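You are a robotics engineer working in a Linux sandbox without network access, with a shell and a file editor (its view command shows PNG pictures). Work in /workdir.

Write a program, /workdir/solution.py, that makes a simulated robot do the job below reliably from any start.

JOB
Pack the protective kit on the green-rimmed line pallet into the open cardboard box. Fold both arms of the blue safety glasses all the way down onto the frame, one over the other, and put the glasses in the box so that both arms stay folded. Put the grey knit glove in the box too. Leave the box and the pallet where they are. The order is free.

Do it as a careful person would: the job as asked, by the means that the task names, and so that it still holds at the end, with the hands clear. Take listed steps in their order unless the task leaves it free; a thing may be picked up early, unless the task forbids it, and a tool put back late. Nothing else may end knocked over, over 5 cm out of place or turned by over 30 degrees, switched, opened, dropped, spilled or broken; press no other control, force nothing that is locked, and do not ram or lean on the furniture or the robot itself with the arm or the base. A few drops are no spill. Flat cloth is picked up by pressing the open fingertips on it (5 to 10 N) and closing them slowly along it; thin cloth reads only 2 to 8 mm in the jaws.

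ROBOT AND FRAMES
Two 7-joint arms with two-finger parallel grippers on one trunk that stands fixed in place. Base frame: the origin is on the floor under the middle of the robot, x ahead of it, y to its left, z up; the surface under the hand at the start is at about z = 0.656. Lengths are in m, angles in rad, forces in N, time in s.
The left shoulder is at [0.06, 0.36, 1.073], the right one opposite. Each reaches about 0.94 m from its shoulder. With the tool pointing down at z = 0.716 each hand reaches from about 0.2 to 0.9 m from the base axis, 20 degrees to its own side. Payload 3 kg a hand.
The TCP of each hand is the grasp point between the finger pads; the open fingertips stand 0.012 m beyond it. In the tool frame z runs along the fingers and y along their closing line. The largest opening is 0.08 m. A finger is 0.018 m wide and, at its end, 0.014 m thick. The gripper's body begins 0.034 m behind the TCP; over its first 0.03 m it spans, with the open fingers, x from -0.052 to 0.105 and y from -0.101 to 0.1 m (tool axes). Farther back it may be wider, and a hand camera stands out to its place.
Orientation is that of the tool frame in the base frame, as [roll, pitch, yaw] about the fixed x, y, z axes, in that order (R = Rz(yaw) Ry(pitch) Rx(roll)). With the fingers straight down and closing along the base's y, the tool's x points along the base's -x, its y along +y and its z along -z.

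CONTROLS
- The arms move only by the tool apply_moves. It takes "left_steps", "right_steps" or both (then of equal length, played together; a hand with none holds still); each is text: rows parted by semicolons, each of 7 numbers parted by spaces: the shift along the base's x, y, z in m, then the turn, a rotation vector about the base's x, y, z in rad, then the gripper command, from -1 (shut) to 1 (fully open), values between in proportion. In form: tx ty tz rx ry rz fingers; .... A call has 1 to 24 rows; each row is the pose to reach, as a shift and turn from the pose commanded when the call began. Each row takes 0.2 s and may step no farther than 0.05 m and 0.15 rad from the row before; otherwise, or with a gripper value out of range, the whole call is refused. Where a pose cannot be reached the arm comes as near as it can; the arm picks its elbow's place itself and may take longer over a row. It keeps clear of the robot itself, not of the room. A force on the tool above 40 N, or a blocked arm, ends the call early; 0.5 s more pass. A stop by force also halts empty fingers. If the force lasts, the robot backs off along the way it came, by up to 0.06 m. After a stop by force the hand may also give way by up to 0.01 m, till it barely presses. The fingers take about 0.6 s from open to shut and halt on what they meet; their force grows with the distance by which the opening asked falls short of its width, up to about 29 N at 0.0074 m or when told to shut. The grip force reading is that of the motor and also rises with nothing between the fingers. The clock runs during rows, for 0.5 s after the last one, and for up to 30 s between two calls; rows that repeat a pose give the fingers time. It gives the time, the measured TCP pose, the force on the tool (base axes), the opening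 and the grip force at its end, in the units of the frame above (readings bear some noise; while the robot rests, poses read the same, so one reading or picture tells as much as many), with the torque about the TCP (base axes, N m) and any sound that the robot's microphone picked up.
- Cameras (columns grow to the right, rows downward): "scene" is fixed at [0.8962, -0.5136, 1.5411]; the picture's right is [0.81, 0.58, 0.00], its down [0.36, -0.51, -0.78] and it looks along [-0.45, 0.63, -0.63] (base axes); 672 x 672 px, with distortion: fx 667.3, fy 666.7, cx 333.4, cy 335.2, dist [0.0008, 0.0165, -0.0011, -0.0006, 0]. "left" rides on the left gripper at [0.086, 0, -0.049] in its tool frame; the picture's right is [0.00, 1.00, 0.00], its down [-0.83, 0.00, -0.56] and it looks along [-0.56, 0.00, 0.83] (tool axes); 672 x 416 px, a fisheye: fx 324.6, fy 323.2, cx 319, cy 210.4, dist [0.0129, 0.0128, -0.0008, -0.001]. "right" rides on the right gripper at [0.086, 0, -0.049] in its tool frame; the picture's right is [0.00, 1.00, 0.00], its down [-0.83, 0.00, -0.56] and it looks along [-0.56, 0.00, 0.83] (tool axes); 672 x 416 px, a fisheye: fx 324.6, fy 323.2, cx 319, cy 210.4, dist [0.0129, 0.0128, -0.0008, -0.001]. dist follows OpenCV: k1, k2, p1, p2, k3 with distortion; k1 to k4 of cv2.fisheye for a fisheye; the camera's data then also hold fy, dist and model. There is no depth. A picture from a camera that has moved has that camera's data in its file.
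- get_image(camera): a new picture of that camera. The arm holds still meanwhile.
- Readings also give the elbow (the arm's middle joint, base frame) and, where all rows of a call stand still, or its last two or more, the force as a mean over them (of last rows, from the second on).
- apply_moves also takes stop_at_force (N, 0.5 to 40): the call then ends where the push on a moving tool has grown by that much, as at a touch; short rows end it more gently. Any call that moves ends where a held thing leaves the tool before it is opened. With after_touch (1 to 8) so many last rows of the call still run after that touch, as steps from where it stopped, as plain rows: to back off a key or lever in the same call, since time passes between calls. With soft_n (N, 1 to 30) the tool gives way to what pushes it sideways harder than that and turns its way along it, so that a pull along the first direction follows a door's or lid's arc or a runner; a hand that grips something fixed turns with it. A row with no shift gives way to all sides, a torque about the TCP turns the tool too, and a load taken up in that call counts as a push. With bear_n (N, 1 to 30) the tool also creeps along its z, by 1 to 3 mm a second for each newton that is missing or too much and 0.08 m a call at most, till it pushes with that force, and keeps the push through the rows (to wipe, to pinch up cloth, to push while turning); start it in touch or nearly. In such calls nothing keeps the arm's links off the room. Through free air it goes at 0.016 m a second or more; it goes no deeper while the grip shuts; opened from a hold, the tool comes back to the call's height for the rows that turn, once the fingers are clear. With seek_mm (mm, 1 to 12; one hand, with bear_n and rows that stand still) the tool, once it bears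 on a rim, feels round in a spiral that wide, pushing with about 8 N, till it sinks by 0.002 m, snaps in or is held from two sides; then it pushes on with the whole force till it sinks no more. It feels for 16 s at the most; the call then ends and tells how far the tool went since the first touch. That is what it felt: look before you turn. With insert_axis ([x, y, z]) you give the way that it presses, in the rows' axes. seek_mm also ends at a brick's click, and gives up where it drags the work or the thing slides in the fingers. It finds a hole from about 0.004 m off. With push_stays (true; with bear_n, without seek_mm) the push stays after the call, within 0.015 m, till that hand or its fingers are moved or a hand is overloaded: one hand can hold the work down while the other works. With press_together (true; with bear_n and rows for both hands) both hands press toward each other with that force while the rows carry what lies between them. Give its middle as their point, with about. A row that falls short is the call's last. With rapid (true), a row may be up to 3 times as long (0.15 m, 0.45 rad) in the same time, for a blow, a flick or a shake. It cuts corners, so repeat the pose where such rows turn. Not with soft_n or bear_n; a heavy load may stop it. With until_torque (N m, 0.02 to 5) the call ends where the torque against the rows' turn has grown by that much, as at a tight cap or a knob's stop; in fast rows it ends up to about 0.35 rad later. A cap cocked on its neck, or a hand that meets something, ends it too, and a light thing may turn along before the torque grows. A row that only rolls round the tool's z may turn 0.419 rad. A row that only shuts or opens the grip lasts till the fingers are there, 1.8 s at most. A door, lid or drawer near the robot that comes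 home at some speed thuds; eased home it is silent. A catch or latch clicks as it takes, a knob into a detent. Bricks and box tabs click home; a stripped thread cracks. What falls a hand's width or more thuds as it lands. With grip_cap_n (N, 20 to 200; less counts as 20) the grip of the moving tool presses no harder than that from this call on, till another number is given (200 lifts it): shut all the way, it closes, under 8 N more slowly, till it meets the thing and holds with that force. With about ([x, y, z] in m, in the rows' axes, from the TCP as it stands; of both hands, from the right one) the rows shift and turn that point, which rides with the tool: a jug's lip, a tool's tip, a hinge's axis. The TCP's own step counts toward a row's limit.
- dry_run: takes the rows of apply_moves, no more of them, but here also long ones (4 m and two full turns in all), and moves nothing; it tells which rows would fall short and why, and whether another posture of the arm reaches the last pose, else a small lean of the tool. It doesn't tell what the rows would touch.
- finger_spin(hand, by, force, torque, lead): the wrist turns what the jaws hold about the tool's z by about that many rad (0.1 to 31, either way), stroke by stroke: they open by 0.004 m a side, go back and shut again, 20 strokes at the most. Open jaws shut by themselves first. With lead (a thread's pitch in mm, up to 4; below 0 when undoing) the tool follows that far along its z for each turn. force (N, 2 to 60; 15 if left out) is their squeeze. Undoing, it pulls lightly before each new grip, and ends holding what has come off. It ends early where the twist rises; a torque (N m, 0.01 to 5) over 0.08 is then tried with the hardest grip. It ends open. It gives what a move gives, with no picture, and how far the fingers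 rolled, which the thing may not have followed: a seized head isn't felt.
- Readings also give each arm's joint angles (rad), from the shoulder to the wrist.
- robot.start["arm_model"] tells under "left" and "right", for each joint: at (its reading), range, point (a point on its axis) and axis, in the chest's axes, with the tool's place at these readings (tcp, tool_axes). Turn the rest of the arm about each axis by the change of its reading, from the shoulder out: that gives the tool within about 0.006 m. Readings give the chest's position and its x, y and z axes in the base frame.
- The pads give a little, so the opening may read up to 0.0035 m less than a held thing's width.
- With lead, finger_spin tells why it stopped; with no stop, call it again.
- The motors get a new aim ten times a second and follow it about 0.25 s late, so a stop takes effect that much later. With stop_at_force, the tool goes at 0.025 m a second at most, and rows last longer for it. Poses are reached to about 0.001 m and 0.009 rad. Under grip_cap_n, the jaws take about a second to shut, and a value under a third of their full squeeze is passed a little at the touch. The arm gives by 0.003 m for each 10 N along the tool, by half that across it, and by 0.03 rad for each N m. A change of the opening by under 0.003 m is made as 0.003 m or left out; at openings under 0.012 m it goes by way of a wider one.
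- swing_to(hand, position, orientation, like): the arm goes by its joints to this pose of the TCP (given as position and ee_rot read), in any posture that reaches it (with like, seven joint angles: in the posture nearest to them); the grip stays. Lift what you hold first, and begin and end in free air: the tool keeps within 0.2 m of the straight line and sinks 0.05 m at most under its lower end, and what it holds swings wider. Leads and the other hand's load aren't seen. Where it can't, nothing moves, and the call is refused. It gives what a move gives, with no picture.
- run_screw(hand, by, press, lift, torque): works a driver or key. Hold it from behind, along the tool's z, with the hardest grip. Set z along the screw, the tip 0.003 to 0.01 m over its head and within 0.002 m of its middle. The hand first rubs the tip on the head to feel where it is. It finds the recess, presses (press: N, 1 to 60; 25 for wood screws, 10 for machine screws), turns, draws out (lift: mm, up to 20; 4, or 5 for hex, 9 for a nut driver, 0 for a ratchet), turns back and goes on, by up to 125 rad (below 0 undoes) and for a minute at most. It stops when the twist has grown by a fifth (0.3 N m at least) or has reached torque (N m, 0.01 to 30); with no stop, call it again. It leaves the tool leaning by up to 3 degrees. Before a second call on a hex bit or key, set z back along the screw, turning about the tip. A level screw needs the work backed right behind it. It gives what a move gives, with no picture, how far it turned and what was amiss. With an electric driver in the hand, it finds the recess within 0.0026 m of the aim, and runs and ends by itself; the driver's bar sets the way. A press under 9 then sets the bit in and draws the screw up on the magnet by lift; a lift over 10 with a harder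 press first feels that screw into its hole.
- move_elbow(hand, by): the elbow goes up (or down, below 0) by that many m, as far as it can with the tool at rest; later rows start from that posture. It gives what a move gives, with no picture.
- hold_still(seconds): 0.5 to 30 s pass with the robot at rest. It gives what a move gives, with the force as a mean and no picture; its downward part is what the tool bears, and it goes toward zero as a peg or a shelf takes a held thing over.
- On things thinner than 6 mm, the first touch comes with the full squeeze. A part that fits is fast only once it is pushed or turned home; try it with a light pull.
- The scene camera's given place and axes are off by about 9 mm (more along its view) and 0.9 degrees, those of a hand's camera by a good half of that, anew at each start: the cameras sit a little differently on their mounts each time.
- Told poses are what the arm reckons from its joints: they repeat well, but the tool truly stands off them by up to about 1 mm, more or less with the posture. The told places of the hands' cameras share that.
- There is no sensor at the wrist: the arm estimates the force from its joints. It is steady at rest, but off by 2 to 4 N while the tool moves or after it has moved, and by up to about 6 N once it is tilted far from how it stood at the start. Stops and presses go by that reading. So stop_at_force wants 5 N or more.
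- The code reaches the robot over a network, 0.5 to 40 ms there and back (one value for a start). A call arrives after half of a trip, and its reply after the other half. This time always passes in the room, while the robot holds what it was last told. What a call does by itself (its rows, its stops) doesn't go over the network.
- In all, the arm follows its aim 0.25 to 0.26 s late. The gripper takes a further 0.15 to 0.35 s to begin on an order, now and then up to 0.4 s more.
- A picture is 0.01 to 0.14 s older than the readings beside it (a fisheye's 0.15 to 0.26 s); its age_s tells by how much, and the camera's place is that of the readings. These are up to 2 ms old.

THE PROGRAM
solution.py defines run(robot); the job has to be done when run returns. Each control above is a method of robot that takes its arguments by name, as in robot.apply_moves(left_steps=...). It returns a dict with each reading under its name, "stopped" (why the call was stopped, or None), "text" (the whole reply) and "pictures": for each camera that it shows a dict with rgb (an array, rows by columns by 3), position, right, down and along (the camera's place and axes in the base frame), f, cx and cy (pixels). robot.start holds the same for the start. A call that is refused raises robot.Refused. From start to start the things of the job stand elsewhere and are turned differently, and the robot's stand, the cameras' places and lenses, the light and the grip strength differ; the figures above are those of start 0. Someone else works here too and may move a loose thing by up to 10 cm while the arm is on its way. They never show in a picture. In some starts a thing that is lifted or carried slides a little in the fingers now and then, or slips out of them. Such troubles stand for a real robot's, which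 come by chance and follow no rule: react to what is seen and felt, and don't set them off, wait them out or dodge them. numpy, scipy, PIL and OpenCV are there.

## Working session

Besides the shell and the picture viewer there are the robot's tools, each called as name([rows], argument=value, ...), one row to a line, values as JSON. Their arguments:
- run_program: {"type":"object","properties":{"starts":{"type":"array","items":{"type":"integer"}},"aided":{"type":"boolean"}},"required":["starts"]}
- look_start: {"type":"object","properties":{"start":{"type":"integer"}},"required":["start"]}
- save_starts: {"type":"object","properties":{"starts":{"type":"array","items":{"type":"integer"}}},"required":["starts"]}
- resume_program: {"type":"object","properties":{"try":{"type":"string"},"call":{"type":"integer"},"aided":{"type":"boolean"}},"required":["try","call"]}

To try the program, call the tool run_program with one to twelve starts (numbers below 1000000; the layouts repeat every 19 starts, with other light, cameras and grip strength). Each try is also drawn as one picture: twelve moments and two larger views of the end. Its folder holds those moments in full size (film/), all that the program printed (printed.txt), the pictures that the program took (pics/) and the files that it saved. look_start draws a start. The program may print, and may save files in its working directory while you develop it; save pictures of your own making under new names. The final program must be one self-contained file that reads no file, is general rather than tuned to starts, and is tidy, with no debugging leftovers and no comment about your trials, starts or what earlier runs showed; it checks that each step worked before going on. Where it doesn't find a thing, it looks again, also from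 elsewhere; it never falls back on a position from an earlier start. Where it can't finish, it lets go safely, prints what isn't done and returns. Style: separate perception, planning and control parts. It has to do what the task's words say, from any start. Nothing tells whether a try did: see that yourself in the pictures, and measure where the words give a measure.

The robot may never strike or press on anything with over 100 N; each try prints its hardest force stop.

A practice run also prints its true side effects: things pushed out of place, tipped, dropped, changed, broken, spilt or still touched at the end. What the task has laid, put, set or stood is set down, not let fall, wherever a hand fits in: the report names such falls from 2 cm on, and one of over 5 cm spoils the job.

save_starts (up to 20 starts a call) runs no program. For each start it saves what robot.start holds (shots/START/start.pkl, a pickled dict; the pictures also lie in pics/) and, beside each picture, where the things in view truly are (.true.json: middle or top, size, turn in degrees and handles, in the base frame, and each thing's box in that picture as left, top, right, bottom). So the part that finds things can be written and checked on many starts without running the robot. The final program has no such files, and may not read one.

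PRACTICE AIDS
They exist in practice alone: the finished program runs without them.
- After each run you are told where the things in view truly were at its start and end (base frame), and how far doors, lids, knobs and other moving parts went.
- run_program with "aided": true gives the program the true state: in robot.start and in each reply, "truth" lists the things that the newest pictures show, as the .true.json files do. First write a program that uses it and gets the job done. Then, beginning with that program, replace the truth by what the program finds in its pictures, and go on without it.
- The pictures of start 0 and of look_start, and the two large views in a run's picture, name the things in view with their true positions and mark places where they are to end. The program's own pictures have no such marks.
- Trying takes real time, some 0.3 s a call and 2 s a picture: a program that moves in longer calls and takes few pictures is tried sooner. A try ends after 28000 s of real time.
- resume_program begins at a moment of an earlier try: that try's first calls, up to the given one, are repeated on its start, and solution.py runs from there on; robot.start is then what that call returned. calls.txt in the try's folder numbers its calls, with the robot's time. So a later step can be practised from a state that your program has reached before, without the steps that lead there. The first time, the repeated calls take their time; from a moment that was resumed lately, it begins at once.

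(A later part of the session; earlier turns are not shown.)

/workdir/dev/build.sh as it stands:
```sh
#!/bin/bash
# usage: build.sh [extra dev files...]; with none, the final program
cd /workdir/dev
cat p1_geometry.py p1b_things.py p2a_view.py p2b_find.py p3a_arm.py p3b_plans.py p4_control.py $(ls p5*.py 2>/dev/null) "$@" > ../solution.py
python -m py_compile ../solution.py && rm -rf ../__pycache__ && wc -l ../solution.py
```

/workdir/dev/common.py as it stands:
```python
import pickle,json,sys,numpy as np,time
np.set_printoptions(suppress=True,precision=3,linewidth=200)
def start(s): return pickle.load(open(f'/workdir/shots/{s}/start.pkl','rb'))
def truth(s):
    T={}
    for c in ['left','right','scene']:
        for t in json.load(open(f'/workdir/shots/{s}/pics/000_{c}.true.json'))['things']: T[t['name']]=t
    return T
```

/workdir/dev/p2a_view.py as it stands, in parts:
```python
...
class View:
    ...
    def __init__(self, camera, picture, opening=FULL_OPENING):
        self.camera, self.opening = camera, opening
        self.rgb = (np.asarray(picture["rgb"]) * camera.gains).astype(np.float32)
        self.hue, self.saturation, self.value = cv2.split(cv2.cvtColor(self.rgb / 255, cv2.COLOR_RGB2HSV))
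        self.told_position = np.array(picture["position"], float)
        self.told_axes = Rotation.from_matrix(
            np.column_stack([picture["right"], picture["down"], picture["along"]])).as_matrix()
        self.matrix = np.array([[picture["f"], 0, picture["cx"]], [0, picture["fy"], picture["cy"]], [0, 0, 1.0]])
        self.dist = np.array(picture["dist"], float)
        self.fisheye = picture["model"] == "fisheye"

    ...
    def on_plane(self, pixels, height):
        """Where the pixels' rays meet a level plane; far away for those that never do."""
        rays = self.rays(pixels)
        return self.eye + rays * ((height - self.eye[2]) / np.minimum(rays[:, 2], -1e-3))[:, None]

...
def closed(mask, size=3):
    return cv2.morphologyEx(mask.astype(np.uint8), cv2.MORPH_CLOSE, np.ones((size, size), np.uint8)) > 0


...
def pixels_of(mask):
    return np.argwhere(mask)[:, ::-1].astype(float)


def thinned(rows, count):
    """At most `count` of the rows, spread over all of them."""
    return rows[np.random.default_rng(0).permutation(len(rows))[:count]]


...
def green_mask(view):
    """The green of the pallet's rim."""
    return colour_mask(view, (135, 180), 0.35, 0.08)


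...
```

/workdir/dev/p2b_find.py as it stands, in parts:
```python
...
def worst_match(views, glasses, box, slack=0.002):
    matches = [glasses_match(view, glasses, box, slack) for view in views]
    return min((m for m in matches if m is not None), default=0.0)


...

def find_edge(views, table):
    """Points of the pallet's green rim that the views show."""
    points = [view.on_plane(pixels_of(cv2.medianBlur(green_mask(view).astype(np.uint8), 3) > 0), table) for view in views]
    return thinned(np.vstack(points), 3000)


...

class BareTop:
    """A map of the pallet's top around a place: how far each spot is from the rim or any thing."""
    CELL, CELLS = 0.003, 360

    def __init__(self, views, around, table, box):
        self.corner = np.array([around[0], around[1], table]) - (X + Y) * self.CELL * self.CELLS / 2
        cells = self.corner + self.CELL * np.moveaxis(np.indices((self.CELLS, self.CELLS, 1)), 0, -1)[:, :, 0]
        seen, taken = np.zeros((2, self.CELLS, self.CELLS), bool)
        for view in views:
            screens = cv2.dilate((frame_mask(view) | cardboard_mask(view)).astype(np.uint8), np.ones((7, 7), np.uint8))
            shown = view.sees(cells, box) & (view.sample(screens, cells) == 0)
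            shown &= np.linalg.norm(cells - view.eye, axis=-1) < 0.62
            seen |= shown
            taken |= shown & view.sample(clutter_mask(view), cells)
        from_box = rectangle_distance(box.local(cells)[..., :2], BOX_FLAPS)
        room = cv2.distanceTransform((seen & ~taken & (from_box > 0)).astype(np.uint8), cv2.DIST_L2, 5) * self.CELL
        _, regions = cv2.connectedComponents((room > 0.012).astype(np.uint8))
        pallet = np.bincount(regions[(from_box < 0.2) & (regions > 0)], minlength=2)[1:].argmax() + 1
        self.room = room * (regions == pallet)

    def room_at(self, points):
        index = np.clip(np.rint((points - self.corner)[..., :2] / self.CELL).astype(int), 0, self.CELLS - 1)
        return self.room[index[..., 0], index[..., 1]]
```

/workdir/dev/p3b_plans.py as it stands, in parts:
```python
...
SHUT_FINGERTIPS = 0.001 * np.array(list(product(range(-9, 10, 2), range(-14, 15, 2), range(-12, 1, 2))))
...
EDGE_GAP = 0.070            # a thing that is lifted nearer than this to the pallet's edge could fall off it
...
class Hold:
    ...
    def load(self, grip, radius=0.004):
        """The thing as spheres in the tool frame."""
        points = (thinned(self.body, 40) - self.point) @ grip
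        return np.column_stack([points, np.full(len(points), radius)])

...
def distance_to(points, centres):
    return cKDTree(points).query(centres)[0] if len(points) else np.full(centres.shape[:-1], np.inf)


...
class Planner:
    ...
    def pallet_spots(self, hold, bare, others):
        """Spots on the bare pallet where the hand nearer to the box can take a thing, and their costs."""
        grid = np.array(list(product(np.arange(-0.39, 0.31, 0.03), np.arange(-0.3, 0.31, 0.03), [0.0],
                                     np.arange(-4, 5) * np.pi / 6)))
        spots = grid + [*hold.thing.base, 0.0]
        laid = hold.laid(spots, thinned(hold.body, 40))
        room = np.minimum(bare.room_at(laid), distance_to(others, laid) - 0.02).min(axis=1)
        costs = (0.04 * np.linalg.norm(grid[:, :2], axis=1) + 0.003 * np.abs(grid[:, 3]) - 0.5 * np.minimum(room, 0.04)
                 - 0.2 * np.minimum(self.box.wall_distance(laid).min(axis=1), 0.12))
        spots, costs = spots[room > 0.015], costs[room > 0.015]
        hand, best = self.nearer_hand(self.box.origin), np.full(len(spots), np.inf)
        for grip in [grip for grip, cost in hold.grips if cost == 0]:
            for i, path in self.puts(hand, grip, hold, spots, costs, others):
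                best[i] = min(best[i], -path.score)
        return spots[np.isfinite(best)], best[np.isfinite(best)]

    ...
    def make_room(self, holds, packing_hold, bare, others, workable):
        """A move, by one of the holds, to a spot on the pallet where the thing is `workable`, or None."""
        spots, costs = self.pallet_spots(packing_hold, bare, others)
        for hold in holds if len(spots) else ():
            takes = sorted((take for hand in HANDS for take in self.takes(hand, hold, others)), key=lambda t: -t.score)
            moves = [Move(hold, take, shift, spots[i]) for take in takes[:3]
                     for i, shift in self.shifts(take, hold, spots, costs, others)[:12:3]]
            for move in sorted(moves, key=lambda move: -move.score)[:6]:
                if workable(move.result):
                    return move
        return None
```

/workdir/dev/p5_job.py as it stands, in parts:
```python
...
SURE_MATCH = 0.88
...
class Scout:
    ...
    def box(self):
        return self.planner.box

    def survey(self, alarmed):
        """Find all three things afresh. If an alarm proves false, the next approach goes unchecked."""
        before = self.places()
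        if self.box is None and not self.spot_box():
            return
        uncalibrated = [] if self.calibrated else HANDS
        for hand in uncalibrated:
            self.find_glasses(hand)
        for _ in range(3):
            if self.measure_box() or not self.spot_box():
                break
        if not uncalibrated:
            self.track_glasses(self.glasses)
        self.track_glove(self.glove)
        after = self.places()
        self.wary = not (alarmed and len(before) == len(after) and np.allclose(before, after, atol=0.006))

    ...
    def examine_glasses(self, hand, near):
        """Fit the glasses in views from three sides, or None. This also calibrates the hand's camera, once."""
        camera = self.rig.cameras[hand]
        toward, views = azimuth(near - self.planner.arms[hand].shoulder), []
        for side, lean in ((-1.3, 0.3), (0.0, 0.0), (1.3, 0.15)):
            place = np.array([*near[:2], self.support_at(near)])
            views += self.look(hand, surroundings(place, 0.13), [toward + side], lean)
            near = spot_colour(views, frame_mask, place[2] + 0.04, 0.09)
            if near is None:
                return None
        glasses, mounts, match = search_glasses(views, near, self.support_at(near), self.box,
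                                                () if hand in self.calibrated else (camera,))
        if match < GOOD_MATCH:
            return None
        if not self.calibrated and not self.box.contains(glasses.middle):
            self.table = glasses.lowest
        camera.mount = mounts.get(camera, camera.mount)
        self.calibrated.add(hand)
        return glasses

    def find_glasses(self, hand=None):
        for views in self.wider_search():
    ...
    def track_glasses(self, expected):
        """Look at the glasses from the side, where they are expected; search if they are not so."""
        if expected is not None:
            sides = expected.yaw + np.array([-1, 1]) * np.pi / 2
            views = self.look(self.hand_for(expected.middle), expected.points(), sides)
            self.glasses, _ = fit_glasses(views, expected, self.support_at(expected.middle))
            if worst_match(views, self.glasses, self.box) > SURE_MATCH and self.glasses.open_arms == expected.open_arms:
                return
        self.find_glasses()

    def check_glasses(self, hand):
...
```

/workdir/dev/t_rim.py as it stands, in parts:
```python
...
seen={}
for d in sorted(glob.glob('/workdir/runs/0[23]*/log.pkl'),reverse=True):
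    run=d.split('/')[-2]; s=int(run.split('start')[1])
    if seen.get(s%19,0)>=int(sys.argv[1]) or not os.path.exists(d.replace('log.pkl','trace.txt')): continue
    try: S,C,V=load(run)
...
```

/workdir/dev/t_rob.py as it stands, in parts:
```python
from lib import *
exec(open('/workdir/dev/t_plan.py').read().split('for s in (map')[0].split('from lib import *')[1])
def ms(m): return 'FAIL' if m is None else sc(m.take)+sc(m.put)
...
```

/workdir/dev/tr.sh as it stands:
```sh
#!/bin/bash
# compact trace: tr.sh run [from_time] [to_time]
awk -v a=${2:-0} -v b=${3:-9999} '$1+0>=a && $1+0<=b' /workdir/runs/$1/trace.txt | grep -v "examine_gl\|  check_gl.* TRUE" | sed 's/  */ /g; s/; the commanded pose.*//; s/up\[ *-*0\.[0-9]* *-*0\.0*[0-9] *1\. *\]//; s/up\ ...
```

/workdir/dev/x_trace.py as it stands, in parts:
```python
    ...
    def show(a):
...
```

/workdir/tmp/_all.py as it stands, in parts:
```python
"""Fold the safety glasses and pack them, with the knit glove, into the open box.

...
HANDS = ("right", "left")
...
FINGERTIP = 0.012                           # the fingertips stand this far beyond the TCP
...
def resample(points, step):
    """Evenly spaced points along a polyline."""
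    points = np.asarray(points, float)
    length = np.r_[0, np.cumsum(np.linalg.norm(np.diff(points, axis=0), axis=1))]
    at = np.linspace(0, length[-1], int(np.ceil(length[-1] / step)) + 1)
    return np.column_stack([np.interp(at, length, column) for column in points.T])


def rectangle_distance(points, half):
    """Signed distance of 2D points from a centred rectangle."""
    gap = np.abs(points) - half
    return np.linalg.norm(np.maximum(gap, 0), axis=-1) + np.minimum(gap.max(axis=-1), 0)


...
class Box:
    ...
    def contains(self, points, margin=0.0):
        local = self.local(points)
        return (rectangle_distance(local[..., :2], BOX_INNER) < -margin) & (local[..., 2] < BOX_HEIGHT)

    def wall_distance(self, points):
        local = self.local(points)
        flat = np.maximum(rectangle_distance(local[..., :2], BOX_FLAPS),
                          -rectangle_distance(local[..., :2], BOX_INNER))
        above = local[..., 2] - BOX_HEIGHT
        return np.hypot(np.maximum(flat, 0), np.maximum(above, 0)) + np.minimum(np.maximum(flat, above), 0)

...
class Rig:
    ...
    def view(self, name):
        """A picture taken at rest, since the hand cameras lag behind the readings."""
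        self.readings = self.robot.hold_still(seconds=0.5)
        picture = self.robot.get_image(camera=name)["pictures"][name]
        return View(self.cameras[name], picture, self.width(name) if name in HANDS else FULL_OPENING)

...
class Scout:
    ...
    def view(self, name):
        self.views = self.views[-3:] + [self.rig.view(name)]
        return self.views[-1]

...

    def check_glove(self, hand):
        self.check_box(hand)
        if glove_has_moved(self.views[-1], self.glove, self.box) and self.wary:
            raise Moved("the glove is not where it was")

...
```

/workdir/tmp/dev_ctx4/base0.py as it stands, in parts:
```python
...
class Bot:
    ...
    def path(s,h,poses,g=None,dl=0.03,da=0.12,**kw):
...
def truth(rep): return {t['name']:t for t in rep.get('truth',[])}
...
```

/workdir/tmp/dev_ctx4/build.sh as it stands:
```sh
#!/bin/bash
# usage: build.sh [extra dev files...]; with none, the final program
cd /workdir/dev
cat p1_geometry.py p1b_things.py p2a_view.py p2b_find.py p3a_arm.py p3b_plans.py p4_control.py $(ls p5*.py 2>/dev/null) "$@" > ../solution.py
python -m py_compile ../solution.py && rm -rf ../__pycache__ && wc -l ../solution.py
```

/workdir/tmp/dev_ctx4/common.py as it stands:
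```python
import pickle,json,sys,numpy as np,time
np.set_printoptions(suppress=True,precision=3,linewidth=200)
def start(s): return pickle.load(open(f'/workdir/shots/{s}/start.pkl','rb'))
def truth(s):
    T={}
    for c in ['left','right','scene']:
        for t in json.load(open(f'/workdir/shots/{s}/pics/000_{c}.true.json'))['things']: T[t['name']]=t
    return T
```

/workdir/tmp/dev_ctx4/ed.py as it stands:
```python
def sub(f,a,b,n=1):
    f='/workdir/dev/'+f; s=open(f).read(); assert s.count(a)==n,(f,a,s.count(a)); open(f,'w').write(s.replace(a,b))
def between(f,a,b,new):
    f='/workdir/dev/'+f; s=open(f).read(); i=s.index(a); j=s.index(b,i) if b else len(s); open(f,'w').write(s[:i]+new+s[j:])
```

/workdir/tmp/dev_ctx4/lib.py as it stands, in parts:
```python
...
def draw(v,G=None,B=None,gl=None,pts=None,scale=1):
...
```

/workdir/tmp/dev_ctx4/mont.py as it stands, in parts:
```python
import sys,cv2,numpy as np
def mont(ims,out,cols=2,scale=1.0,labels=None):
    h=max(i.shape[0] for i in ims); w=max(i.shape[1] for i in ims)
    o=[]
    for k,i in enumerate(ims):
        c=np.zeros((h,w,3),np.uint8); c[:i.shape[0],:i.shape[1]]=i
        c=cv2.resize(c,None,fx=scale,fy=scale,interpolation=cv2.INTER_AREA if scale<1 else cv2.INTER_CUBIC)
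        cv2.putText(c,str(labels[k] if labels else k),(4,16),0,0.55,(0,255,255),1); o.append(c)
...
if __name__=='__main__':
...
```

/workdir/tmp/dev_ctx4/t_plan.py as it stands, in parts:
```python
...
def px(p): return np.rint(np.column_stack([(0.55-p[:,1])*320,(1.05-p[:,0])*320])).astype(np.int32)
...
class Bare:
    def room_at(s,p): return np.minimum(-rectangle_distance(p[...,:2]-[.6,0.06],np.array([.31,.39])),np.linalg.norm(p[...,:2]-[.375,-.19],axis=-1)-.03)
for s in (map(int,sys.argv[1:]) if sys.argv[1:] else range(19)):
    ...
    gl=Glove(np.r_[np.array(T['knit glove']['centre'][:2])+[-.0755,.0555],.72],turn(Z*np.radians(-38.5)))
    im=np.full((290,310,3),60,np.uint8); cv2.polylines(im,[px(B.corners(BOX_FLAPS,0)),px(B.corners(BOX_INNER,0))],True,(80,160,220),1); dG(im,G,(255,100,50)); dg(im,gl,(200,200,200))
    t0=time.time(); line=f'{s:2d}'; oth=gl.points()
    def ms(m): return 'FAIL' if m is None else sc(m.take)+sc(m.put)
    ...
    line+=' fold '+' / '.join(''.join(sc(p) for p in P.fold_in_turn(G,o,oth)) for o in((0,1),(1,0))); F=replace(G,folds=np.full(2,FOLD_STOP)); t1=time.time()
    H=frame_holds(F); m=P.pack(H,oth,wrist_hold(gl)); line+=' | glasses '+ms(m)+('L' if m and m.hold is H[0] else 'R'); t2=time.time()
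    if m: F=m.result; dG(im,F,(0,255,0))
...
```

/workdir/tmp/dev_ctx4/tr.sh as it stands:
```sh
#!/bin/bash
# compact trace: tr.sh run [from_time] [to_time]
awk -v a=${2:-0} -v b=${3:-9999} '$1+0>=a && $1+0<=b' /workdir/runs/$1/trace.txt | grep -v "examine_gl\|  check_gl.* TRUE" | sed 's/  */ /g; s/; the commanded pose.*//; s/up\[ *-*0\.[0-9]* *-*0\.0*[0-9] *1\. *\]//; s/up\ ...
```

```bash
cd /workdir/dev && python - <<'E'
from ed import *
sub('p3b_plans.py','''                 - 0.2 * np.minimum(self.box.wall_distance(laid).min(axis=1), 0.12))
''','''                 - 0.2 * np.minimum(self.box.wall_distance(laid).min(axis=1), 0.12)
                 - 0.3 * np.minimum(distance_to(self.edge, laid).min(axis=1), EDGE_GAP))
''')
sub('p3b_plans.py','''        for hold in holds if len(spots) else ():
''','''        for hold in sorted(holds, key=self.clear_of_edge, reverse=True) if len(spots) else ():
''')
sub('p5_job.py','''        self.calibrated.add(hand)
        return glasses
''','''        self.calibrated.add(hand)
        self.planner.edge = find_edge(views, self.table)
        return glasses
''')
sub('p5_job.py','''            if worst_match(views, self.glasses, self.box) > SURE_MATCH and self.glasses.open_arms == expected.open_arms:
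                return
''','''            if worst_match(views, self.glasses, self.box) > SURE_MATCH and self.glasses.open_arms == expected.open_arms:
                self.planner.edge = find_edge(views, self.table)
                return
''')
E
cat > t_rim2.py <<'E'
from lib import *
import os
ims=[];labs=[];seen=set()
for d in sorted(glob.glob('/workdir/runs/0[123]*/log.pkl'),reverse=True):
    run=d.split('/')[-2]; s=int(run.split('start')[1])
    if s%19 in seen or not os.path.exists(d.replace('log.pkl','trace.txt')): continue
    try: S,C,V=load(run)
    except Exception: continue
    vs=[v for v in V if v.tag in('track_glasses',) and getattr(v,'G',None) is not None and v.B is not None and not v.B.contains(v.G.middle)]
    if not vs: continue
    seen.add(s%19); v=vs[0]; E=find_edge([v],.72); T=truth(s%19); mid=np.array(T['knit glove']['centre'][:2])+[-.043,.193]
    near=E[np.linalg.norm(E-v.G.middle,axis=1)<.35]; dd=rectangle_distance(near[:,:2]-mid,np.array([.36,.32]))
    print(s%19,run,len(near),(1e3*np.percentile(dd,[0,1,50,99])).round() if len(near) else '')
    ims.append(draw(v,pts=E)); labs.append(run)
mont(ims[:12],'/tmp/m.png',3,.6,labs)
E
python t_rim2.py | sort -n
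```

```text
0 031_start114 1701 [-20. -18.   4.   9.]
1 028_start39 1206 [-21. -19.   3.   8.]
2 028_start21 1154 [-22. -19.  -8.   8.]
3 026_start79 1036 [-12. -12.  -9.   5.]
4 026_start80 1002 [-21. -18.  -8.   5.]
5 026_start81 2139 [-21. -18.  -2.  10.]
6 029_start63 2377 [-21. -15.   7.  18.]
7 026_start83 893 [-19. -14.  -9.  -4.]
8 026_start84 2643 [-20. -15.   7.  17.]
9 026_start85 2330 [-21. -14.  10.  21.]
10 022_start67 451 [-18. -17.  -6.   4.]
11 014_start30 1457 [-11. -11.  -7.  -2.]
12 028_start31 2570 [-21. -16.   6.  15.]
13 020_start51 434 [-22. -21. -10.   3.]
14 020_start52 2706 [-19. -13.   9.  20.]
15 013_start15 1611 [-20. -16.  -2.   9.]
16 028_start16 2693 [-20. -15.   3.  10.]
17 014_start17 1209 [-21. -19.  -7.   7.]
18 019_start37 2430 [-25. -19.   4.  13.]
```

View /tmp/m.png

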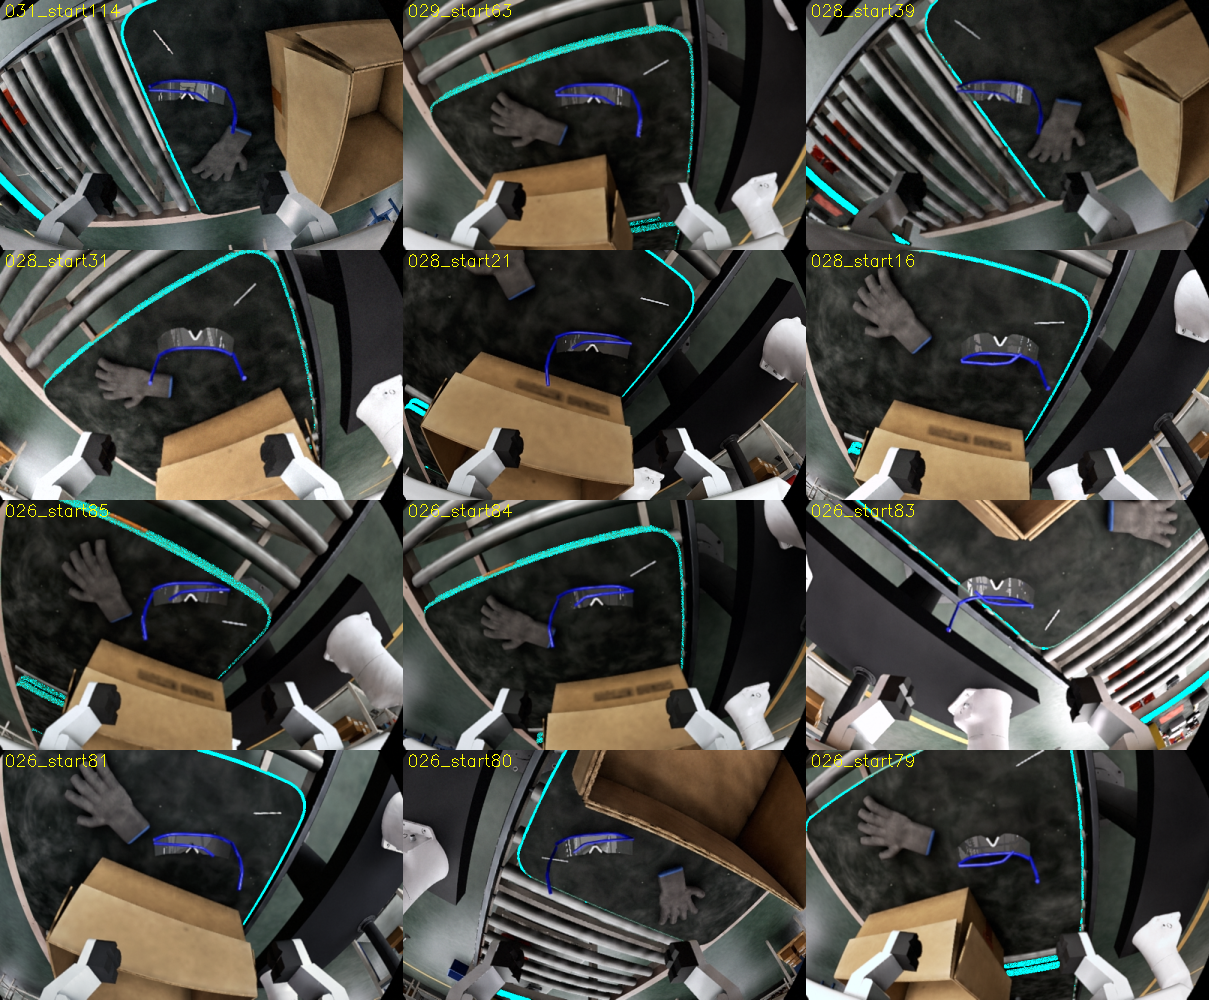

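```bash
cd /workdir/dev && python - <<'E'
from ed import *
between('p2b_find.py','def find_edge(','class BareTop','''def without_specks(mask):
    _, labels, stats, _ = cv2.connectedComponentsWithStats(closed(mask).astype(np.uint8))
    longest = stats[:, [cv2.CC_STAT_WIDTH, cv2.CC_STAT_HEIGHT]].max(axis=1)
    return mask & (longest[labels] > 10)


def find_edge(views, table):
    """Points of the pallet's green rim that the views show."""
    return thinned(np.vstack([v.on_plane(pixels_of(without_specks(green_mask(v))), table) for v in views]), 3000)


def clutter_mask(view):
    """Whatever stands out from the pallet's dark top: its rim, the rollers, small parts."""
    around = cv2.medianBlur(np.clip(view.value * 255, 0, 255).astype(np.uint8), 31) / 255
    return without_specks((view.value > 1.5 * around + 0.07) | (view.value > 0.6) | green_mask(view))


''')
sub('t_plan.py',"    im=np.full(","""    mid=np.r_[np.array(T['knit glove']['centre'][:2])+[-.043,.193],.72]; P.edge=resample(mid+np.array([[1,1,0],[-1,1,0],[-1,-1,0],[1,-1,0],[1,1,0]])*[.348,.32,0],.004); Bare.mid=mid
    im=np.full(""")
sub('t_plan.py',"-rectangle_distance(p[...,:2]-[.6,0.06],np.array([.31,.39])),np.linalg.norm(p[...,:2]-[.375,-.19],axis=-1)-.03","-rectangle_distance(p[...,:2]-s.mid[:2],np.array([.348,.32])),np.linalg.norm(p[...,:2]-s.mid[:2]-[-.27,-.25],axis=-1)-.03")
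sub('t_plan.py',"    t0=time.time(); line","    cv2.polylines(im,[px(P.edge)],True,(0,160,0),1); t0=time.time(); line")
sub('t_plan.py',"else 'R');","else 'R')+(' e%.0f'%(1e3*distance_to(P.edge*(X+Y),m.hold.point*(X+Y))) if m else '');")
E
cat > t_rim3.py <<'E'
from lib import *
import os
worst=[]
for d in sorted(glob.glob('/workdir/runs/0[123]*/log.pkl'),reverse=True)[:60]:
    run=d.split('/')[-2]; s=int(run.split('start')[1])
    try: S,C,V=load(run)
    except Exception: continue
    T=truth(s%19); mid=np.array(T['knit glove']['centre'][:2])+[-.043,.193]; o=[]
    for v in V:
        if v.tag in('track_glasses','examine_glasses') and v.name!='scene':
            E=find_edge([v],.72); dd=rectangle_distance(E[:,:2]-mid,np.array([.348,.32])); o.append((dd<-.035).sum())
    if sum(o): print(run,o)
print('done')
E
python t_rim3.py; python t_plan.py
```

```text
done
 0 fold r 17r  1 / r-11r 20 | glasses r-11r 16R e137 | glove l -0l  9 t 4.6 1.8 0.3
 1 fold r 17r 20 / l 11l 20 | glasses l -6l  8R e93 | glove FAIL SHIFT wr  7r 87 then l 20l 10 t 5.2 1.6 2.0
 2 fold r 10r 18 / r 17r 13 | glasses r-17r 22R e92 | glove r 20r 11 t 4.2 3.2 0.5
 3 fold r 17r  3 / r  6r 18 | glasses l 10l-58L e137 | glove FAIL SHIFT wr 20r 95 then l 20l-62 t 4.3 1.0 2.0
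 4 fold l 14 / r -3l 14 | glasses r 13r 24L e89 | glove r 12r 10 t 5.0 3.7 0.5
 5 fold r  3r 18 / r 17r  0 | glasses l-12l 13R e153 | glove FAIL SHIFT fr 20r 85 then l 20l  8 t 4.3 1.8 2.0
 6 fold r 17r 20 / l 17l 16 | glasses l -6l  5R e110 | glove FAIL SHIFT wr  7r 80 then l 19l  8 t 5.4 2.0 1.7
 7 fold l 17l 20 / l 17l 17 | glasses l 10l 22L e79 | glove r  7r 12 t 5.7 2.3 0.3
 8 fold r 17r 20 / l 17l 16 | glasses r 10r 16L e97 | glove r 20r  4 t 5.3 3.7 0.4
 9 fold r 17r 17 / l 17l 20 | glasses l 10l 14L e79 | glove r  7r  4 t 5.9 3.7 0.1
10 fold  / r 17r -1 | glasses l -6l  7R e89 | glove r  8r  5 t 4.2 2.4 0.4
11 SHIFT r -2r 75 fold r 17r 20 / r 17r 20 | glasses l 10l 18L e95 | glove r 18r  5 t 7.2 5.1 0.5
12 fold r-10r 12 / r 10r-10 | glasses l -6l 25R e196 | glove l 20l  8 t 3.9 3.0 0.6
13 fold r 17r  9 / r  4r 20 | glasses l-12l -1R e130 | glove r  7r-11 t 4.4 2.1 0.2
14 fold r 17r 16 / l 17l 17 | glasses r 10r 21L e86 | glove r 20r  4 t 5.5 3.9 0.4
15 fold r 17r 20 / l 16l 18 | glasses l  3l -9L e83 | glove r  5r-12 t 5.6 2.3 0.1
16 fold l 17l 20 / l 17l 20 | glasses l 10l 20L e107 | glove l 20l 12 t 5.9 3.8 0.6
17 SHIFT r -0r 83 fold l 17l 17 / r 17r 18 | glasses l 10l 18L e82 | glove l 20l  5 t 7.6 4.8 0.4
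18 fold r 17r 20 / l 17l 20 | glasses l 10l -6L e160 | glove FAIL SHIFT wr  1r 89 then l 14l -1 t 5.6 1.7 2.2
```

```bash
cd /workdir && dev/build.sh x_log.py x_trace.py && sed -n 143,146p runs/030_start114/calls.txt
```

```text
1957 ../solution.py
143 242.9 s apply_moves
144 245.1 s apply_moves
145 248.2 s swing_to
146 249.1 s apply_moves
```

resume_program(try="030_start114", call=145, aided=true)

```text
start 114: the program ran to its end; ended at 462 s after 122 calls; force stops 0; side effects: none; picture: runs/033_start114/film.png
truly, at the start (base frame, m): glasses left arm middle [0.454, -0.209, 0.82], turned to 0.0 degrees (shut 0.0, open 88.0); glasses right arm middle [0.487, -0.069, 0.82], turned to 0.0 degrees (shut 0.0, open 88.0); safety glasses middle [0.485, -0.143, 0.74], turned 73.0 degrees; open carton top [0.538, 0.222, 0.726], turned 91.0 degrees; knit glove middle [0.688, -0.103, 0.733]; open cardboard box middle [0.541, 0.224, 0.84], turned 91.0 degrees
truly, at the end (base frame, m): glasses left arm middle [0.504, 0.122, 0.769], turned to 88.0 degrees (shut 0.0, open 88.0); glasses right arm middle [0.522, 0.142, 0.769], turned to 88.0 degrees (shut 0.0, open 88.0); safety glasses middle [0.521, 0.119, 0.746], turned 30.0 degrees; open carton top [0.538, 0.222, 0.726], turned 91.0 degrees; knit glove middle [0.555, 0.285, 0.739]; open cardboard box middle [0.541, 0.224, 0.84], turned 91.0 degrees
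truly, parts that move: glasses left arm turns from 0 (shut) to 88 (open) degrees: 0 at the start, 0 to 88 on the way, 88 at the end; glasses right arm turns from 0 (shut) to 88 (open) degrees: 0 at the start, 0 to 88 on the way, 88 at the end; conveyor roller turns from 0 (shut) to 360 (open) degrees: 0.1 at the start, 0.1 to 0.1 on the way, 0.1 at the end; conveyor roller turns from 0 (shut) to 360 (open) degrees: 0 at the start, 0 to 0 on the way, 0 at the end; conveyor roller turns from 0 (shut) to 360 (open) degrees: 0.1 at the start, 0 to 0.1 on the way, 0.1 at the end; conveyor roller turns from 0 (shut) to 360 (open) degrees: 0 at the start, 0 to 0 on the way, 0 at the end; conveyor roller turns from 0 (shut) to 360 (open) degrees: 0 at the start, 0 to 0.1 on the way, 0.1 at the end; first pallet turntable turns from 0 (shut) to 360 (open) degrees: 0 at the start, 0 to 0 on the way, 0 at the end
The glasses are folded and packed, and so is the glove.
```

run_program(starts=[95,96,89,102,104], aided=true)

```text
start 95: the program ran to its end; ended at 212 s after 119 calls; force stops 0; side effects: none; picture: runs/034_start95/film.png
truly, at the start (base frame, m): glasses left arm middle [0.454, -0.209, 0.82], turned to 0.0 degrees (shut 0.0, open 88.0); glasses right arm middle [0.487, -0.069, 0.82], turned to 0.0 degrees (shut 0.0, open 88.0); safety glasses middle [0.485, -0.143, 0.74], turned 73.0 degrees; open carton top [0.538, 0.222, 0.726], turned 91.0 degrees; knit glove middle [0.688, -0.103, 0.733]; open cardboard box middle [0.541, 0.224, 0.84], turned 91.0 degrees
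truly, at the end (base frame, m): glasses left arm middle [0.504, 0.124, 0.769], turned to 88.0 degrees (shut 0.0, open 88.0); glasses right arm middle [0.522, 0.144, 0.769], turned to 88.0 degrees (shut 0.0, open 88.0); safety glasses middle [0.521, 0.121, 0.746], turned 30.0 degrees; open carton top [0.538, 0.222, 0.726], turned 91.0 degrees; knit glove middle [0.547, 0.288, 0.739]; open cardboard box middle [0.541, 0.224, 0.84], turned 91.0 degrees
truly, parts that move: glasses left arm turns from 0 (shut) to 88 (open) degrees: 0 at the start, 0 to 88 on the way, 88 at the end; glasses right arm turns from 0 (shut) to 88 (open) degrees: 0 at the start, 0 to 88 on the way, 88 at the end; first pallet turntable turns from 0 (shut) to 360 (open) degrees: 0 at the start, 0 to 0 on the way, 0 at the end; conveyor roller turns from 0 (shut) to 360 (open) degrees: 0 at the start, 0 to 0 on the way, 0 at the end; conveyor roller turns from 0 (shut) to 360 (open) degrees: 0 at the start, 0 to 0.1 on the way, 0.1 at the end; conveyor roller turns from 0 (shut) to 360 (open) degrees: 0 at the start, 0 to 0.1 on the way, 0.1 at the end; conveyor roller turns from 0 (shut) to 360 (open) degrees: 0 at the start, 0 to 0.1 on the way, 0.1 at the end; conveyor roller turns from 0 (shut) to 360 (open) degrees: 0 at the start, 0 to 0 on the way, 0 at the end
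The glasses are folded and packed, and so is the glove.

start 96: the program ran to its end; ended at 273 s after 157 calls; force stops 1, the hardest at 40 N; side effects: none; picture: runs/034_start96/film.png
truly, at the start (base frame, m): glasses left arm middle [0.467, -0.288, 0.82], turned to 0.0 degrees (shut 0.0, open 88.0); glasses right arm middle [0.534, -0.161, 0.82], turned to 0.0 degrees (shut 0.0, open 88.0); safety glasses middle [0.513, -0.232, 0.74], turned 59.0 degrees; open carton top [0.647, 0.195, 0.726], turned -85.0 degrees; knit glove middle [0.688, -0.153, 0.733]; open cardboard box middle [0.644, 0.193, 0.84], turned -85.0 degrees
truly, at the end (base frame, m): glasses left arm middle [0.621, 0.094, 0.769], turned to 88.0 degrees (shut 0.0, open 88.0); glasses right arm middle [0.638, 0.114, 0.769], turned to 88.0 degrees (shut 0.0, open 88.0); safety glasses middle [0.638, 0.091, 0.746], turned 33.0 degrees; open carton top [0.647, 0.195, 0.726], turned -85.0 degrees; knit glove middle [0.612, 0.256, 0.739]; open cardboard box middle [0.644, 0.193, 0.84], turned -85.0 degrees
truly, parts that move: glasses left arm turns from 0 (shut) to 88 (open) degrees: 0 at the start, 0 to 88 on the way, 88 at the end; glasses right arm turns from 0 (shut) to 88 (open) degrees: 0 at the start, 0 to 88 on the way, 88 at the end; first pallet turntable turns from 0 (shut) to 360 (open) degrees: 0 at the start, 0 to 0 on the way, 0 at the end; conveyor roller turns from 0 (shut) to 360 (open) degrees: 0 at the start, 0 to 0.3 on the way, 0.3 at the end; conveyor roller turns from 0 (shut) to 360 (open) degrees: 0 at the start, 0 to 0.3 on the way, 0.3 at the end; conveyor roller turns from 0 (shut) to 360 (open) degrees: 0 at the start, 0 to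 0 on the way, 0 at the end; conveyor roller turns from 0 (shut) to 360 (open) degrees: 0 at the start, 0 to 0 on the way, 0 at the end; conveyor roller turns from 0 (shut) to 360 (open) degrees: 0 at the start, 0 to 0.3 on the way, 0.3 at the end
The glasses are folded and packed, and so is the glove.

start 89: the program ran to its end; ended at 292 s after 173 calls; force stops 1, the hardest at 40 N; side effects: none; picture: runs/034_start89/film.png
truly, at the start (base frame, m): glasses left arm middle [0.459, -0.26, 0.82], turned to 0.0 degrees (shut 0.0, open 88.0); glasses right arm middle [0.507, -0.124, 0.82], turned to 0.0 degrees (shut 0.0, open 88.0); safety glasses middle [0.497, -0.198, 0.74], turned 67.0 degrees; open carton top [0.663, 0.19, 0.726], turned -155.0 degrees; knit glove middle [0.688, -0.153, 0.733]; open cardboard box middle [0.66, 0.192, 0.84], turned -155.0 degrees
truly, at the end (base frame, m): glasses left arm middle [0.755, 0.261, 0.769], turned to 88.0 degrees (shut 0.0, open 88.0); glasses right arm middle [0.76, 0.235, 0.769], turned to 88.0 degrees (shut 0.0, open 88.0); safety glasses middle [0.742, 0.25, 0.746], turned -96.0 degrees; open carton top [0.663, 0.19, 0.726], turned -155.0 degrees; knit glove middle [0.641, 0.149, 0.739]; open cardboard box middle [0.66, 0.192, 0.84], turned -155.0 degrees
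truly, parts that move: glasses left arm turns from 0 (shut) to 88 (open) degrees: 0 at the start, 0 to 88 on the way, 88 at the end; glasses right arm turns from 0 (shut) to 88 (open) degrees: 0 at the start, 0 to 88 on the way, 88 at the end; first pallet turntable turns from 0 (shut) to 360 (open) degrees: 0 at the start, 0 to 0 on the way, 0 at the end; conveyor roller turns from 0 (shut) to 360 (open) degrees: 0 at the start, 0 to 0 on the way, 0 at the end; conveyor roller turns from 0 (shut) to 360 (open) degrees: 0 at the start, 0 to 0.2 on the way, -0 at the end; conveyor roller turns from 0 (shut) to 360 (open) degrees: 0 at the start, 0 to 0.2 on the way, -0 at the end; conveyor roller turns from 0 (shut) to 360 (open) degrees: 0 at the start, 0 to 0.2 on the way, -0 at the end; conveyor roller turns from 0 (shut) to 360 (open) degrees: 0 at the start, 0 to 0 on the way, 0 at the end
Looking again: the right hand met something on its way down.
Looking again: the right hand met something on its way down.
The glasses are folded and packed, and so is the glove.

start 102: the program ran to its end; ended at 241 s after 122 calls; force stops 0; side effects: none; picture: runs/034_start102/film.png
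truly, at the start (base frame, m): glasses left arm middle [0.382, -0.173, 0.82], turned to 0.0 degrees (shut 0.0, open 88.0); glasses right arm middle [0.278, -0.073, 0.82], turned to 0.0 degrees (shut 0.0, open 88.0); safety glasses middle [0.341, -0.113, 0.74], turned 133.0 degrees; open carton top [0.592, 0.152, 0.726], turned -90.0 degrees; knit glove middle [0.688, -0.203, 0.733]; open cardboard box middle [0.589, 0.15, 0.84], turned -90.0 degrees
truly, at the end (base frame, m): glasses left arm middle [0.576, 0.238, 0.769], turned to 88.0 degrees (shut 0.0, open 88.0); glasses right arm middle [0.55, 0.243, 0.769], turned to 88.0 degrees (shut 0.0, open 88.0); safety glasses middle [0.571, 0.254, 0.746], turned 152.0 degrees; open carton top [0.592, 0.152, 0.726], turned -90.0 degrees; knit glove middle [0.562, 0.135, 0.739]; open cardboard box middle [0.589, 0.15, 0.84], turned -90.0 degrees
truly, parts that move: glasses left arm turns from 0 (shut) to 88 (open) degrees: 0 at the start, 0 to 88 on the way, 88 at the end; glasses right arm turns from 0 (shut) to 88 (open) degrees: 0 at the start, 0 to 88 on the way, 88 at the end; second core drill carriage lock turns from 0 (shut) to 180 (open) degrees: 0 at the start, 0 to 0 on the way, 0 at the end; first pallet turntable turns from 0 (shut) to 360 (open) degrees: 0 at the start, 0 to 0 on the way, 0 at the end; conveyor roller turns from 0 (shut) to 360 (open) degrees: 0 at the start, 0 to 0 on the way, 0 at the end; conveyor roller turns from 0 (shut) to 360 (open) degrees: 0 at the start, 0 to 0 on the way, 0 at the end; conveyor roller turns from 0 (shut) to 360 (open) degrees: 0 at the start, 0 to 0 on the way, 0 at the end; conveyor roller turns from 0 (shut) to 360 (open) degrees: 0 at the start,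 0 to 0 on the way, 0 at the end
The glasses are folded and packed, and so is the glove.

start 104: the program ran to its end; ended at 219 s after 121 calls; force stops 0; side effects: none; picture: runs/034_start104/film.png
truly, at the start (base frame, m): glasses left arm middle [0.571, -0.2, 0.82], turned to 0.0 degrees (shut 0.0, open 88.0); glasses right arm middle [0.451, -0.28, 0.82], turned to 0.0 degrees (shut 0.0, open 88.0); safety glasses middle [0.503, -0.227, 0.74], turned -150.0 degrees; open carton top [0.448, 0.129, 0.726], turned 3.0 degrees; knit glove middle [0.688, -0.153, 0.733]; open cardboard box middle [0.45, 0.126, 0.84], turned 3.0 degrees
truly, at the end (base frame, m): glasses left arm middle [0.537, 0.148, 0.769], turned to 88.0 degrees (shut 0.0, open 88.0); glasses right arm middle [0.541, 0.174, 0.769], turned to 88.0 degrees (shut 0.0, open 88.0); safety glasses middle [0.553, 0.154, 0.746], turned 64.0 degrees; open carton top [0.448, 0.129, 0.726], turned 3.0 degrees; knit glove middle [0.43, 0.152, 0.739]; open cardboard box middle [0.45, 0.127, 0.84], turned 3.0 degrees
truly, parts that move: glasses left arm turns from 0 (shut) to 88 (open) degrees: 0 at the start, 0 to 88 on the way, 88 at the end; glasses right arm turns from 0 (shut) to 88 (open) degrees: 0 at the start, 0 to 88 on the way, 88 at the end; conveyor roller turns from 0 (shut) to 360 (open) degrees: 0 at the start, 0 to 1.1 on the way, 1.1 at the end; conveyor roller turns from 0 (shut) to 360 (open) degrees: 0 at the start, 0 to 1.1 on the way, 1.1 at the end; first pallet turntable turns from 0 (shut) to 360 (open) degrees: 0 at the start, 0 to 0 on the way, 0 at the end; conveyor roller turns from 0 (shut) to 360 (open) degrees: 0 at the start, 0 to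 0 on the way, 0 at the end; conveyor roller turns from 0 (shut) to 360 (open) degrees: 0 at the start, 0 to 0 on the way, 0 at the end; conveyor roller turns from 0 (shut) to 360 (open) degrees: 0 at the start, 0 to 1.1 on the way, 1.1 at the end
The glasses are folded and packed, and so is the glove.
```

```bash
cd /workdir && dev/tr.sh 034_start96 40 200 | grep -B6 -A4 "STOP"; echo ======; dev/tr.sh 034_start89 40 230
```

```text
147.3 #83 check_grip w0.0376 z0.764
150.0 #84 feel False left0.0004 F[0.3, -2.1, 1.8] w0.0376 clr19
160.8 #91 track_glasses off3mm/-2d G[0.64 0.091 0.726] y33  f[88.1 89. ] TRUE [0.638, 0.091, 0.746] y33.0 tilt0 f[88.0, 88.0] pic18
171.8 #100 bare_top TRUE [0.688, -0.153, 0.733] pic20
171.8 #100 >shift r[[ 0.642 -0.124 0.734] s7]r[[ 0.462 -0.154 0.748] s83] at[0.04 0. 0.014] turn0
185.6 #108 feel False left0.0007 F[0.8, -0.4, 3.4] w0.0800 clr34
186.6 #109 STOP stopped in row 1 (right hand): the force on the tool passed its limit at 40 N (the readings are from after the stop)
189.0 #111 grip w0.0074 z0.7348
189.0 #111 check_grip w0.0074 z0.735
194.3 #112 check_grip w0.0074 z0.769
197.0 #113 feel False left0.0002 F[1.0, -0.7, 1.2] w0.0074 clr56
======
 47.1 #35 track_glove V[ 0.611 -0.1 0.72 ] y-39 t1 mid[ 0.68 -0.149 0.72 ] TRUE [0.688, -0.153, 0.733] pic8
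 47.1 #35 >fold r[[ 0.481 -0.205 1.035] s17]
 63.0 #43 feel False left0.0005 F[-1.2, -0.5, 0.7] w0.0000 clr216
 71.2 #45 feel True left0.0081 F[0.1, -1.0, 2.0] w0.0000 clr109
 81.4 #51 track_glasses off1mm/-3d G[ 0.496 -0.2 0.72 ] y64  f[88. -0.4] TRUE [0.497, -0.199, 0.74] y64.0 tilt0 f[88.0, 0.0] pic11
 81.4 #51 >fold r[[ 0.479 -0.185 1.035] s7]
 94.1 #59 feel False left0.0005 F[-0.4, -1.6, 1.0] w0.0000 clr23
102.3 #61 feel True left0.0081 F[-0.8, 0.1, 3.2] w0.0000 clr108
111.9 #67 track_glasses off1mm/-0d G[ 0.497 -0.199 0.72 ] y64  f[87.7 87.3] TRUE [0.497, -0.199, 0.74] y64.0 tilt0 f[88.0, 88.0] pic14
111.9 #67 >carry l[[ 0.519 -0.152 0.737] s-15]l[[0.74 0.196 0.744] s-1] at[0.052 0. 0.017] turn-159
132.4 #76 feel False left0.0006 F[-0.3, 0.8, 2.5] w0.0699 clr15
134.8 #78 grip w0.0380 z0.7372
134.8 #78 check_grip w0.0380 z0.737
140.2 #79 check_grip w0.0380 z1.099
151.4 #83 check_grip w0.0376 z0.764
153.9 #84 feel False left0.0005 F[0.3, 0.3, 0.1] w0.0376 clr21
164.9 #91 track_glasses off3mm/-1d G[0.742 0.248 0.726] y-96  f[87.8 88. ] TRUE [0.742, 0.25, 0.746] y-96.0 tilt0 f[88.0, 88.0] pic18
164.9 #91 >carry r[[ 0.642 -0.125 0.734] s7]r[[0.595 0.174 0.754] s-14] at[0.04 0. 0.014] turn4
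179.8 #100 feel True left0.0008 F[0.5, -0.8, 0.3] w0.0800 clr35
179.8 #100 >put_back r[[ 0.642 -0.125 0.734] s7]
186.1 #104 !carry Setback('the right hand met something on its way down')
193.0 #109 measure_box True B[0.662 0.188 0.72 ] y24.9 TRUE [0.663, 0.19, 0.726] y-155.0
197.1 #113 track_glasses off0mm/0d G[0.742 0.248 0.726] y-96  f[87.8 87.1] TRUE [0.742, 0.25, 0.746] y-96.0 tilt0 f[88.0, 88.0] pic22
205.0 #118 track_glove off1mm/1d V[ 0.61 -0.1 0.72] y-38 t1 mid[ 0.68 -0.148 0.72 ] TRUE [0.688, -0.153, 0.733] pic23
205.0 #118 >carry r[[ 0.642 -0.124 0.734] s7]r[[0.595 0.174 0.754] s-13] at[0.04 0. 0.014] turn3
216.9 #126 STOP stopped in row 13 (right hand): the force on the tool passed its limit at 40 N (the readings are from after the stop)
216.9 #126 feel True left0.0005 F[-0.9, 0.3, -1.9] w0.0800 clr32
216.9 #126 >put_back r[[ 0.642 -0.124 0.734] s7]
223.3 #130 !carry Setback('the right hand met something on its way down')
```

```bash
cd /workdir/dev && cat > t_tips.py <<'E'
from lib import *
import os,re
for d in sorted(glob.glob('/workdir/runs/0[23]*/log.pkl')):
    run=d.split('/')[-2]
    if int(run[:3])<25 or not os.path.exists(d.replace('log.pkl','trace.txt')): continue
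    L=pickle.load(open(d,'rb')); c=[r for tag,_,_,_,r in L if tag=='check_glove' and r.get('known')]
    if len(c)<2: continue
    r=c[1]; h=min(HANDS,key=lambda h:r[h+'_position'][2]); R=Rotation.from_euler('xyz',r[h+'_ee_rot']).as_matrix()
    table=r['known']['glove']['origin'][2]; dip=-((SHUT_FINGERTIPS+Z*FINGERTIP)*[1,0,1]@R.T)[:,2].min()
    T=open(d.replace('log.pkl','trace.txt')).read(); t=T[T.index('at[0.04') if 'at[0.04' in T else T.index('0.04'):]
    print(run,h[0],'lean %.2f table %.4f tip gap %.1f'%(np.arccos(-R[2,2]),table,1e3*(table+.0145-dip-.72)),re.search(r'feel \S+ left\S+ F\[.*?\]',t).group(),re.findall(r' grip w(\S+)',t)[:3],'STOP' if '40 N' in t else '')
E
python t_tips.py
```

```text
026_start76 l lean 0.20 table 0.7198 tip gap 0.8 feel False left0.0008 F[-0.3, -2.3, 1.3] [] 
026_start77 r lean 0.41 table 0.7202 tip gap 0.1 feel False left0.0006 F[2.2, 1.4, 3.3] [] 
026_start78 r lean 0.01 table 0.7199 tip gap 2.4 feel False left0.0005 F[-0.2, 1.5, 1.4] [] 
026_start79 r lean 0.01 table 0.7200 tip gap 2.5 feel False left0.0008 F[-2.7, -1.2, -0.8] [] 
026_start80 r lean 0.20 table 0.7204 tip gap 1.4 feel False left0.0004 F[-1.1, 0.3, 0.0] [] 
026_start81 r lean 0.00 table 0.7201 tip gap 2.6 feel False left0.0010 F[1.3, -0.6, 0.1] [] 
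026_start82 r lean 0.40 table 0.7198 tip gap -0.2 feel False left0.0005 F[-2.3, -0.9, -1.6] [] 
026_start83 r lean 0.20 table 0.7198 tip gap 0.8 feel False left0.0004 F[1.3, -1.4, 1.3] [] 
026_start84 r lean 0.00 table 0.7200 tip gap 2.4 feel False left0.0004 F[0.4, 2.4, -2.2] [] 
026_start85 r lean 0.40 table 0.7199 tip gap -0.1 feel False left0.0004 F[-0.5, -1.2, 1.2] [] 
028_start16 l lean 0.00 table 0.7205 tip gap 3.0 feel False left0.0006 F[-1.0, 0.0, -0.9] [] 
028_start21 r lean 0.00 table 0.7199 tip gap 2.4 feel False left0.0009 F[0.1, -2.1, -1.1] [] 
028_start31 l lean 0.00 table 0.7198 tip gap 2.3 feel False left0.0004 F[1.2, 1.3, -0.8] [] 
028_start39 r lean 0.40 table 0.7198 tip gap -0.2 feel False left0.0007 F[-1.4, 0.2, 4.0] [] 
028_start82 r lean 0.40 table 0.7198 tip gap -0.2 feel False left0.0003 F[-1.5, -2.1, -0.7] [] 
031_start114 l lean 0.20 table 0.7200 tip gap 0.9 feel False left0.0009 F[-0.2, 0.6, 0.5] [] 
033_start114 l lean 0.20 table 0.7199 tip gap 0.8 feel False left0.0004 F[0.7, -0.3, 0.9] [] 
034_start102 r lean 0.21 table 0.7198 tip gap 0.7 feel False left0.0005 F[0.8, 0.5, 1.4] [] 
034_start104 r lean 0.40 table 0.7200 tip gap -0.1 feel False left0.0009 F[-0.1, 0.4, 2.4] [] 
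034_start89 r lean 0.40 table 0.7200 tip gap -0.1 feel True left0.0008 F[0.5, -0.8, 0.3] [] STOP
034_start95 l lean 0.20 table 0.7198 tip gap 0.8 feel False left0.0005 F[-2.5, 1.1, 1.3] [] 
034_start96 r lean 0.40 table 0.7200 tip gap -0.1 feel False left0.0007 F[0.8, -0.4, 3.4] [] STOP
```

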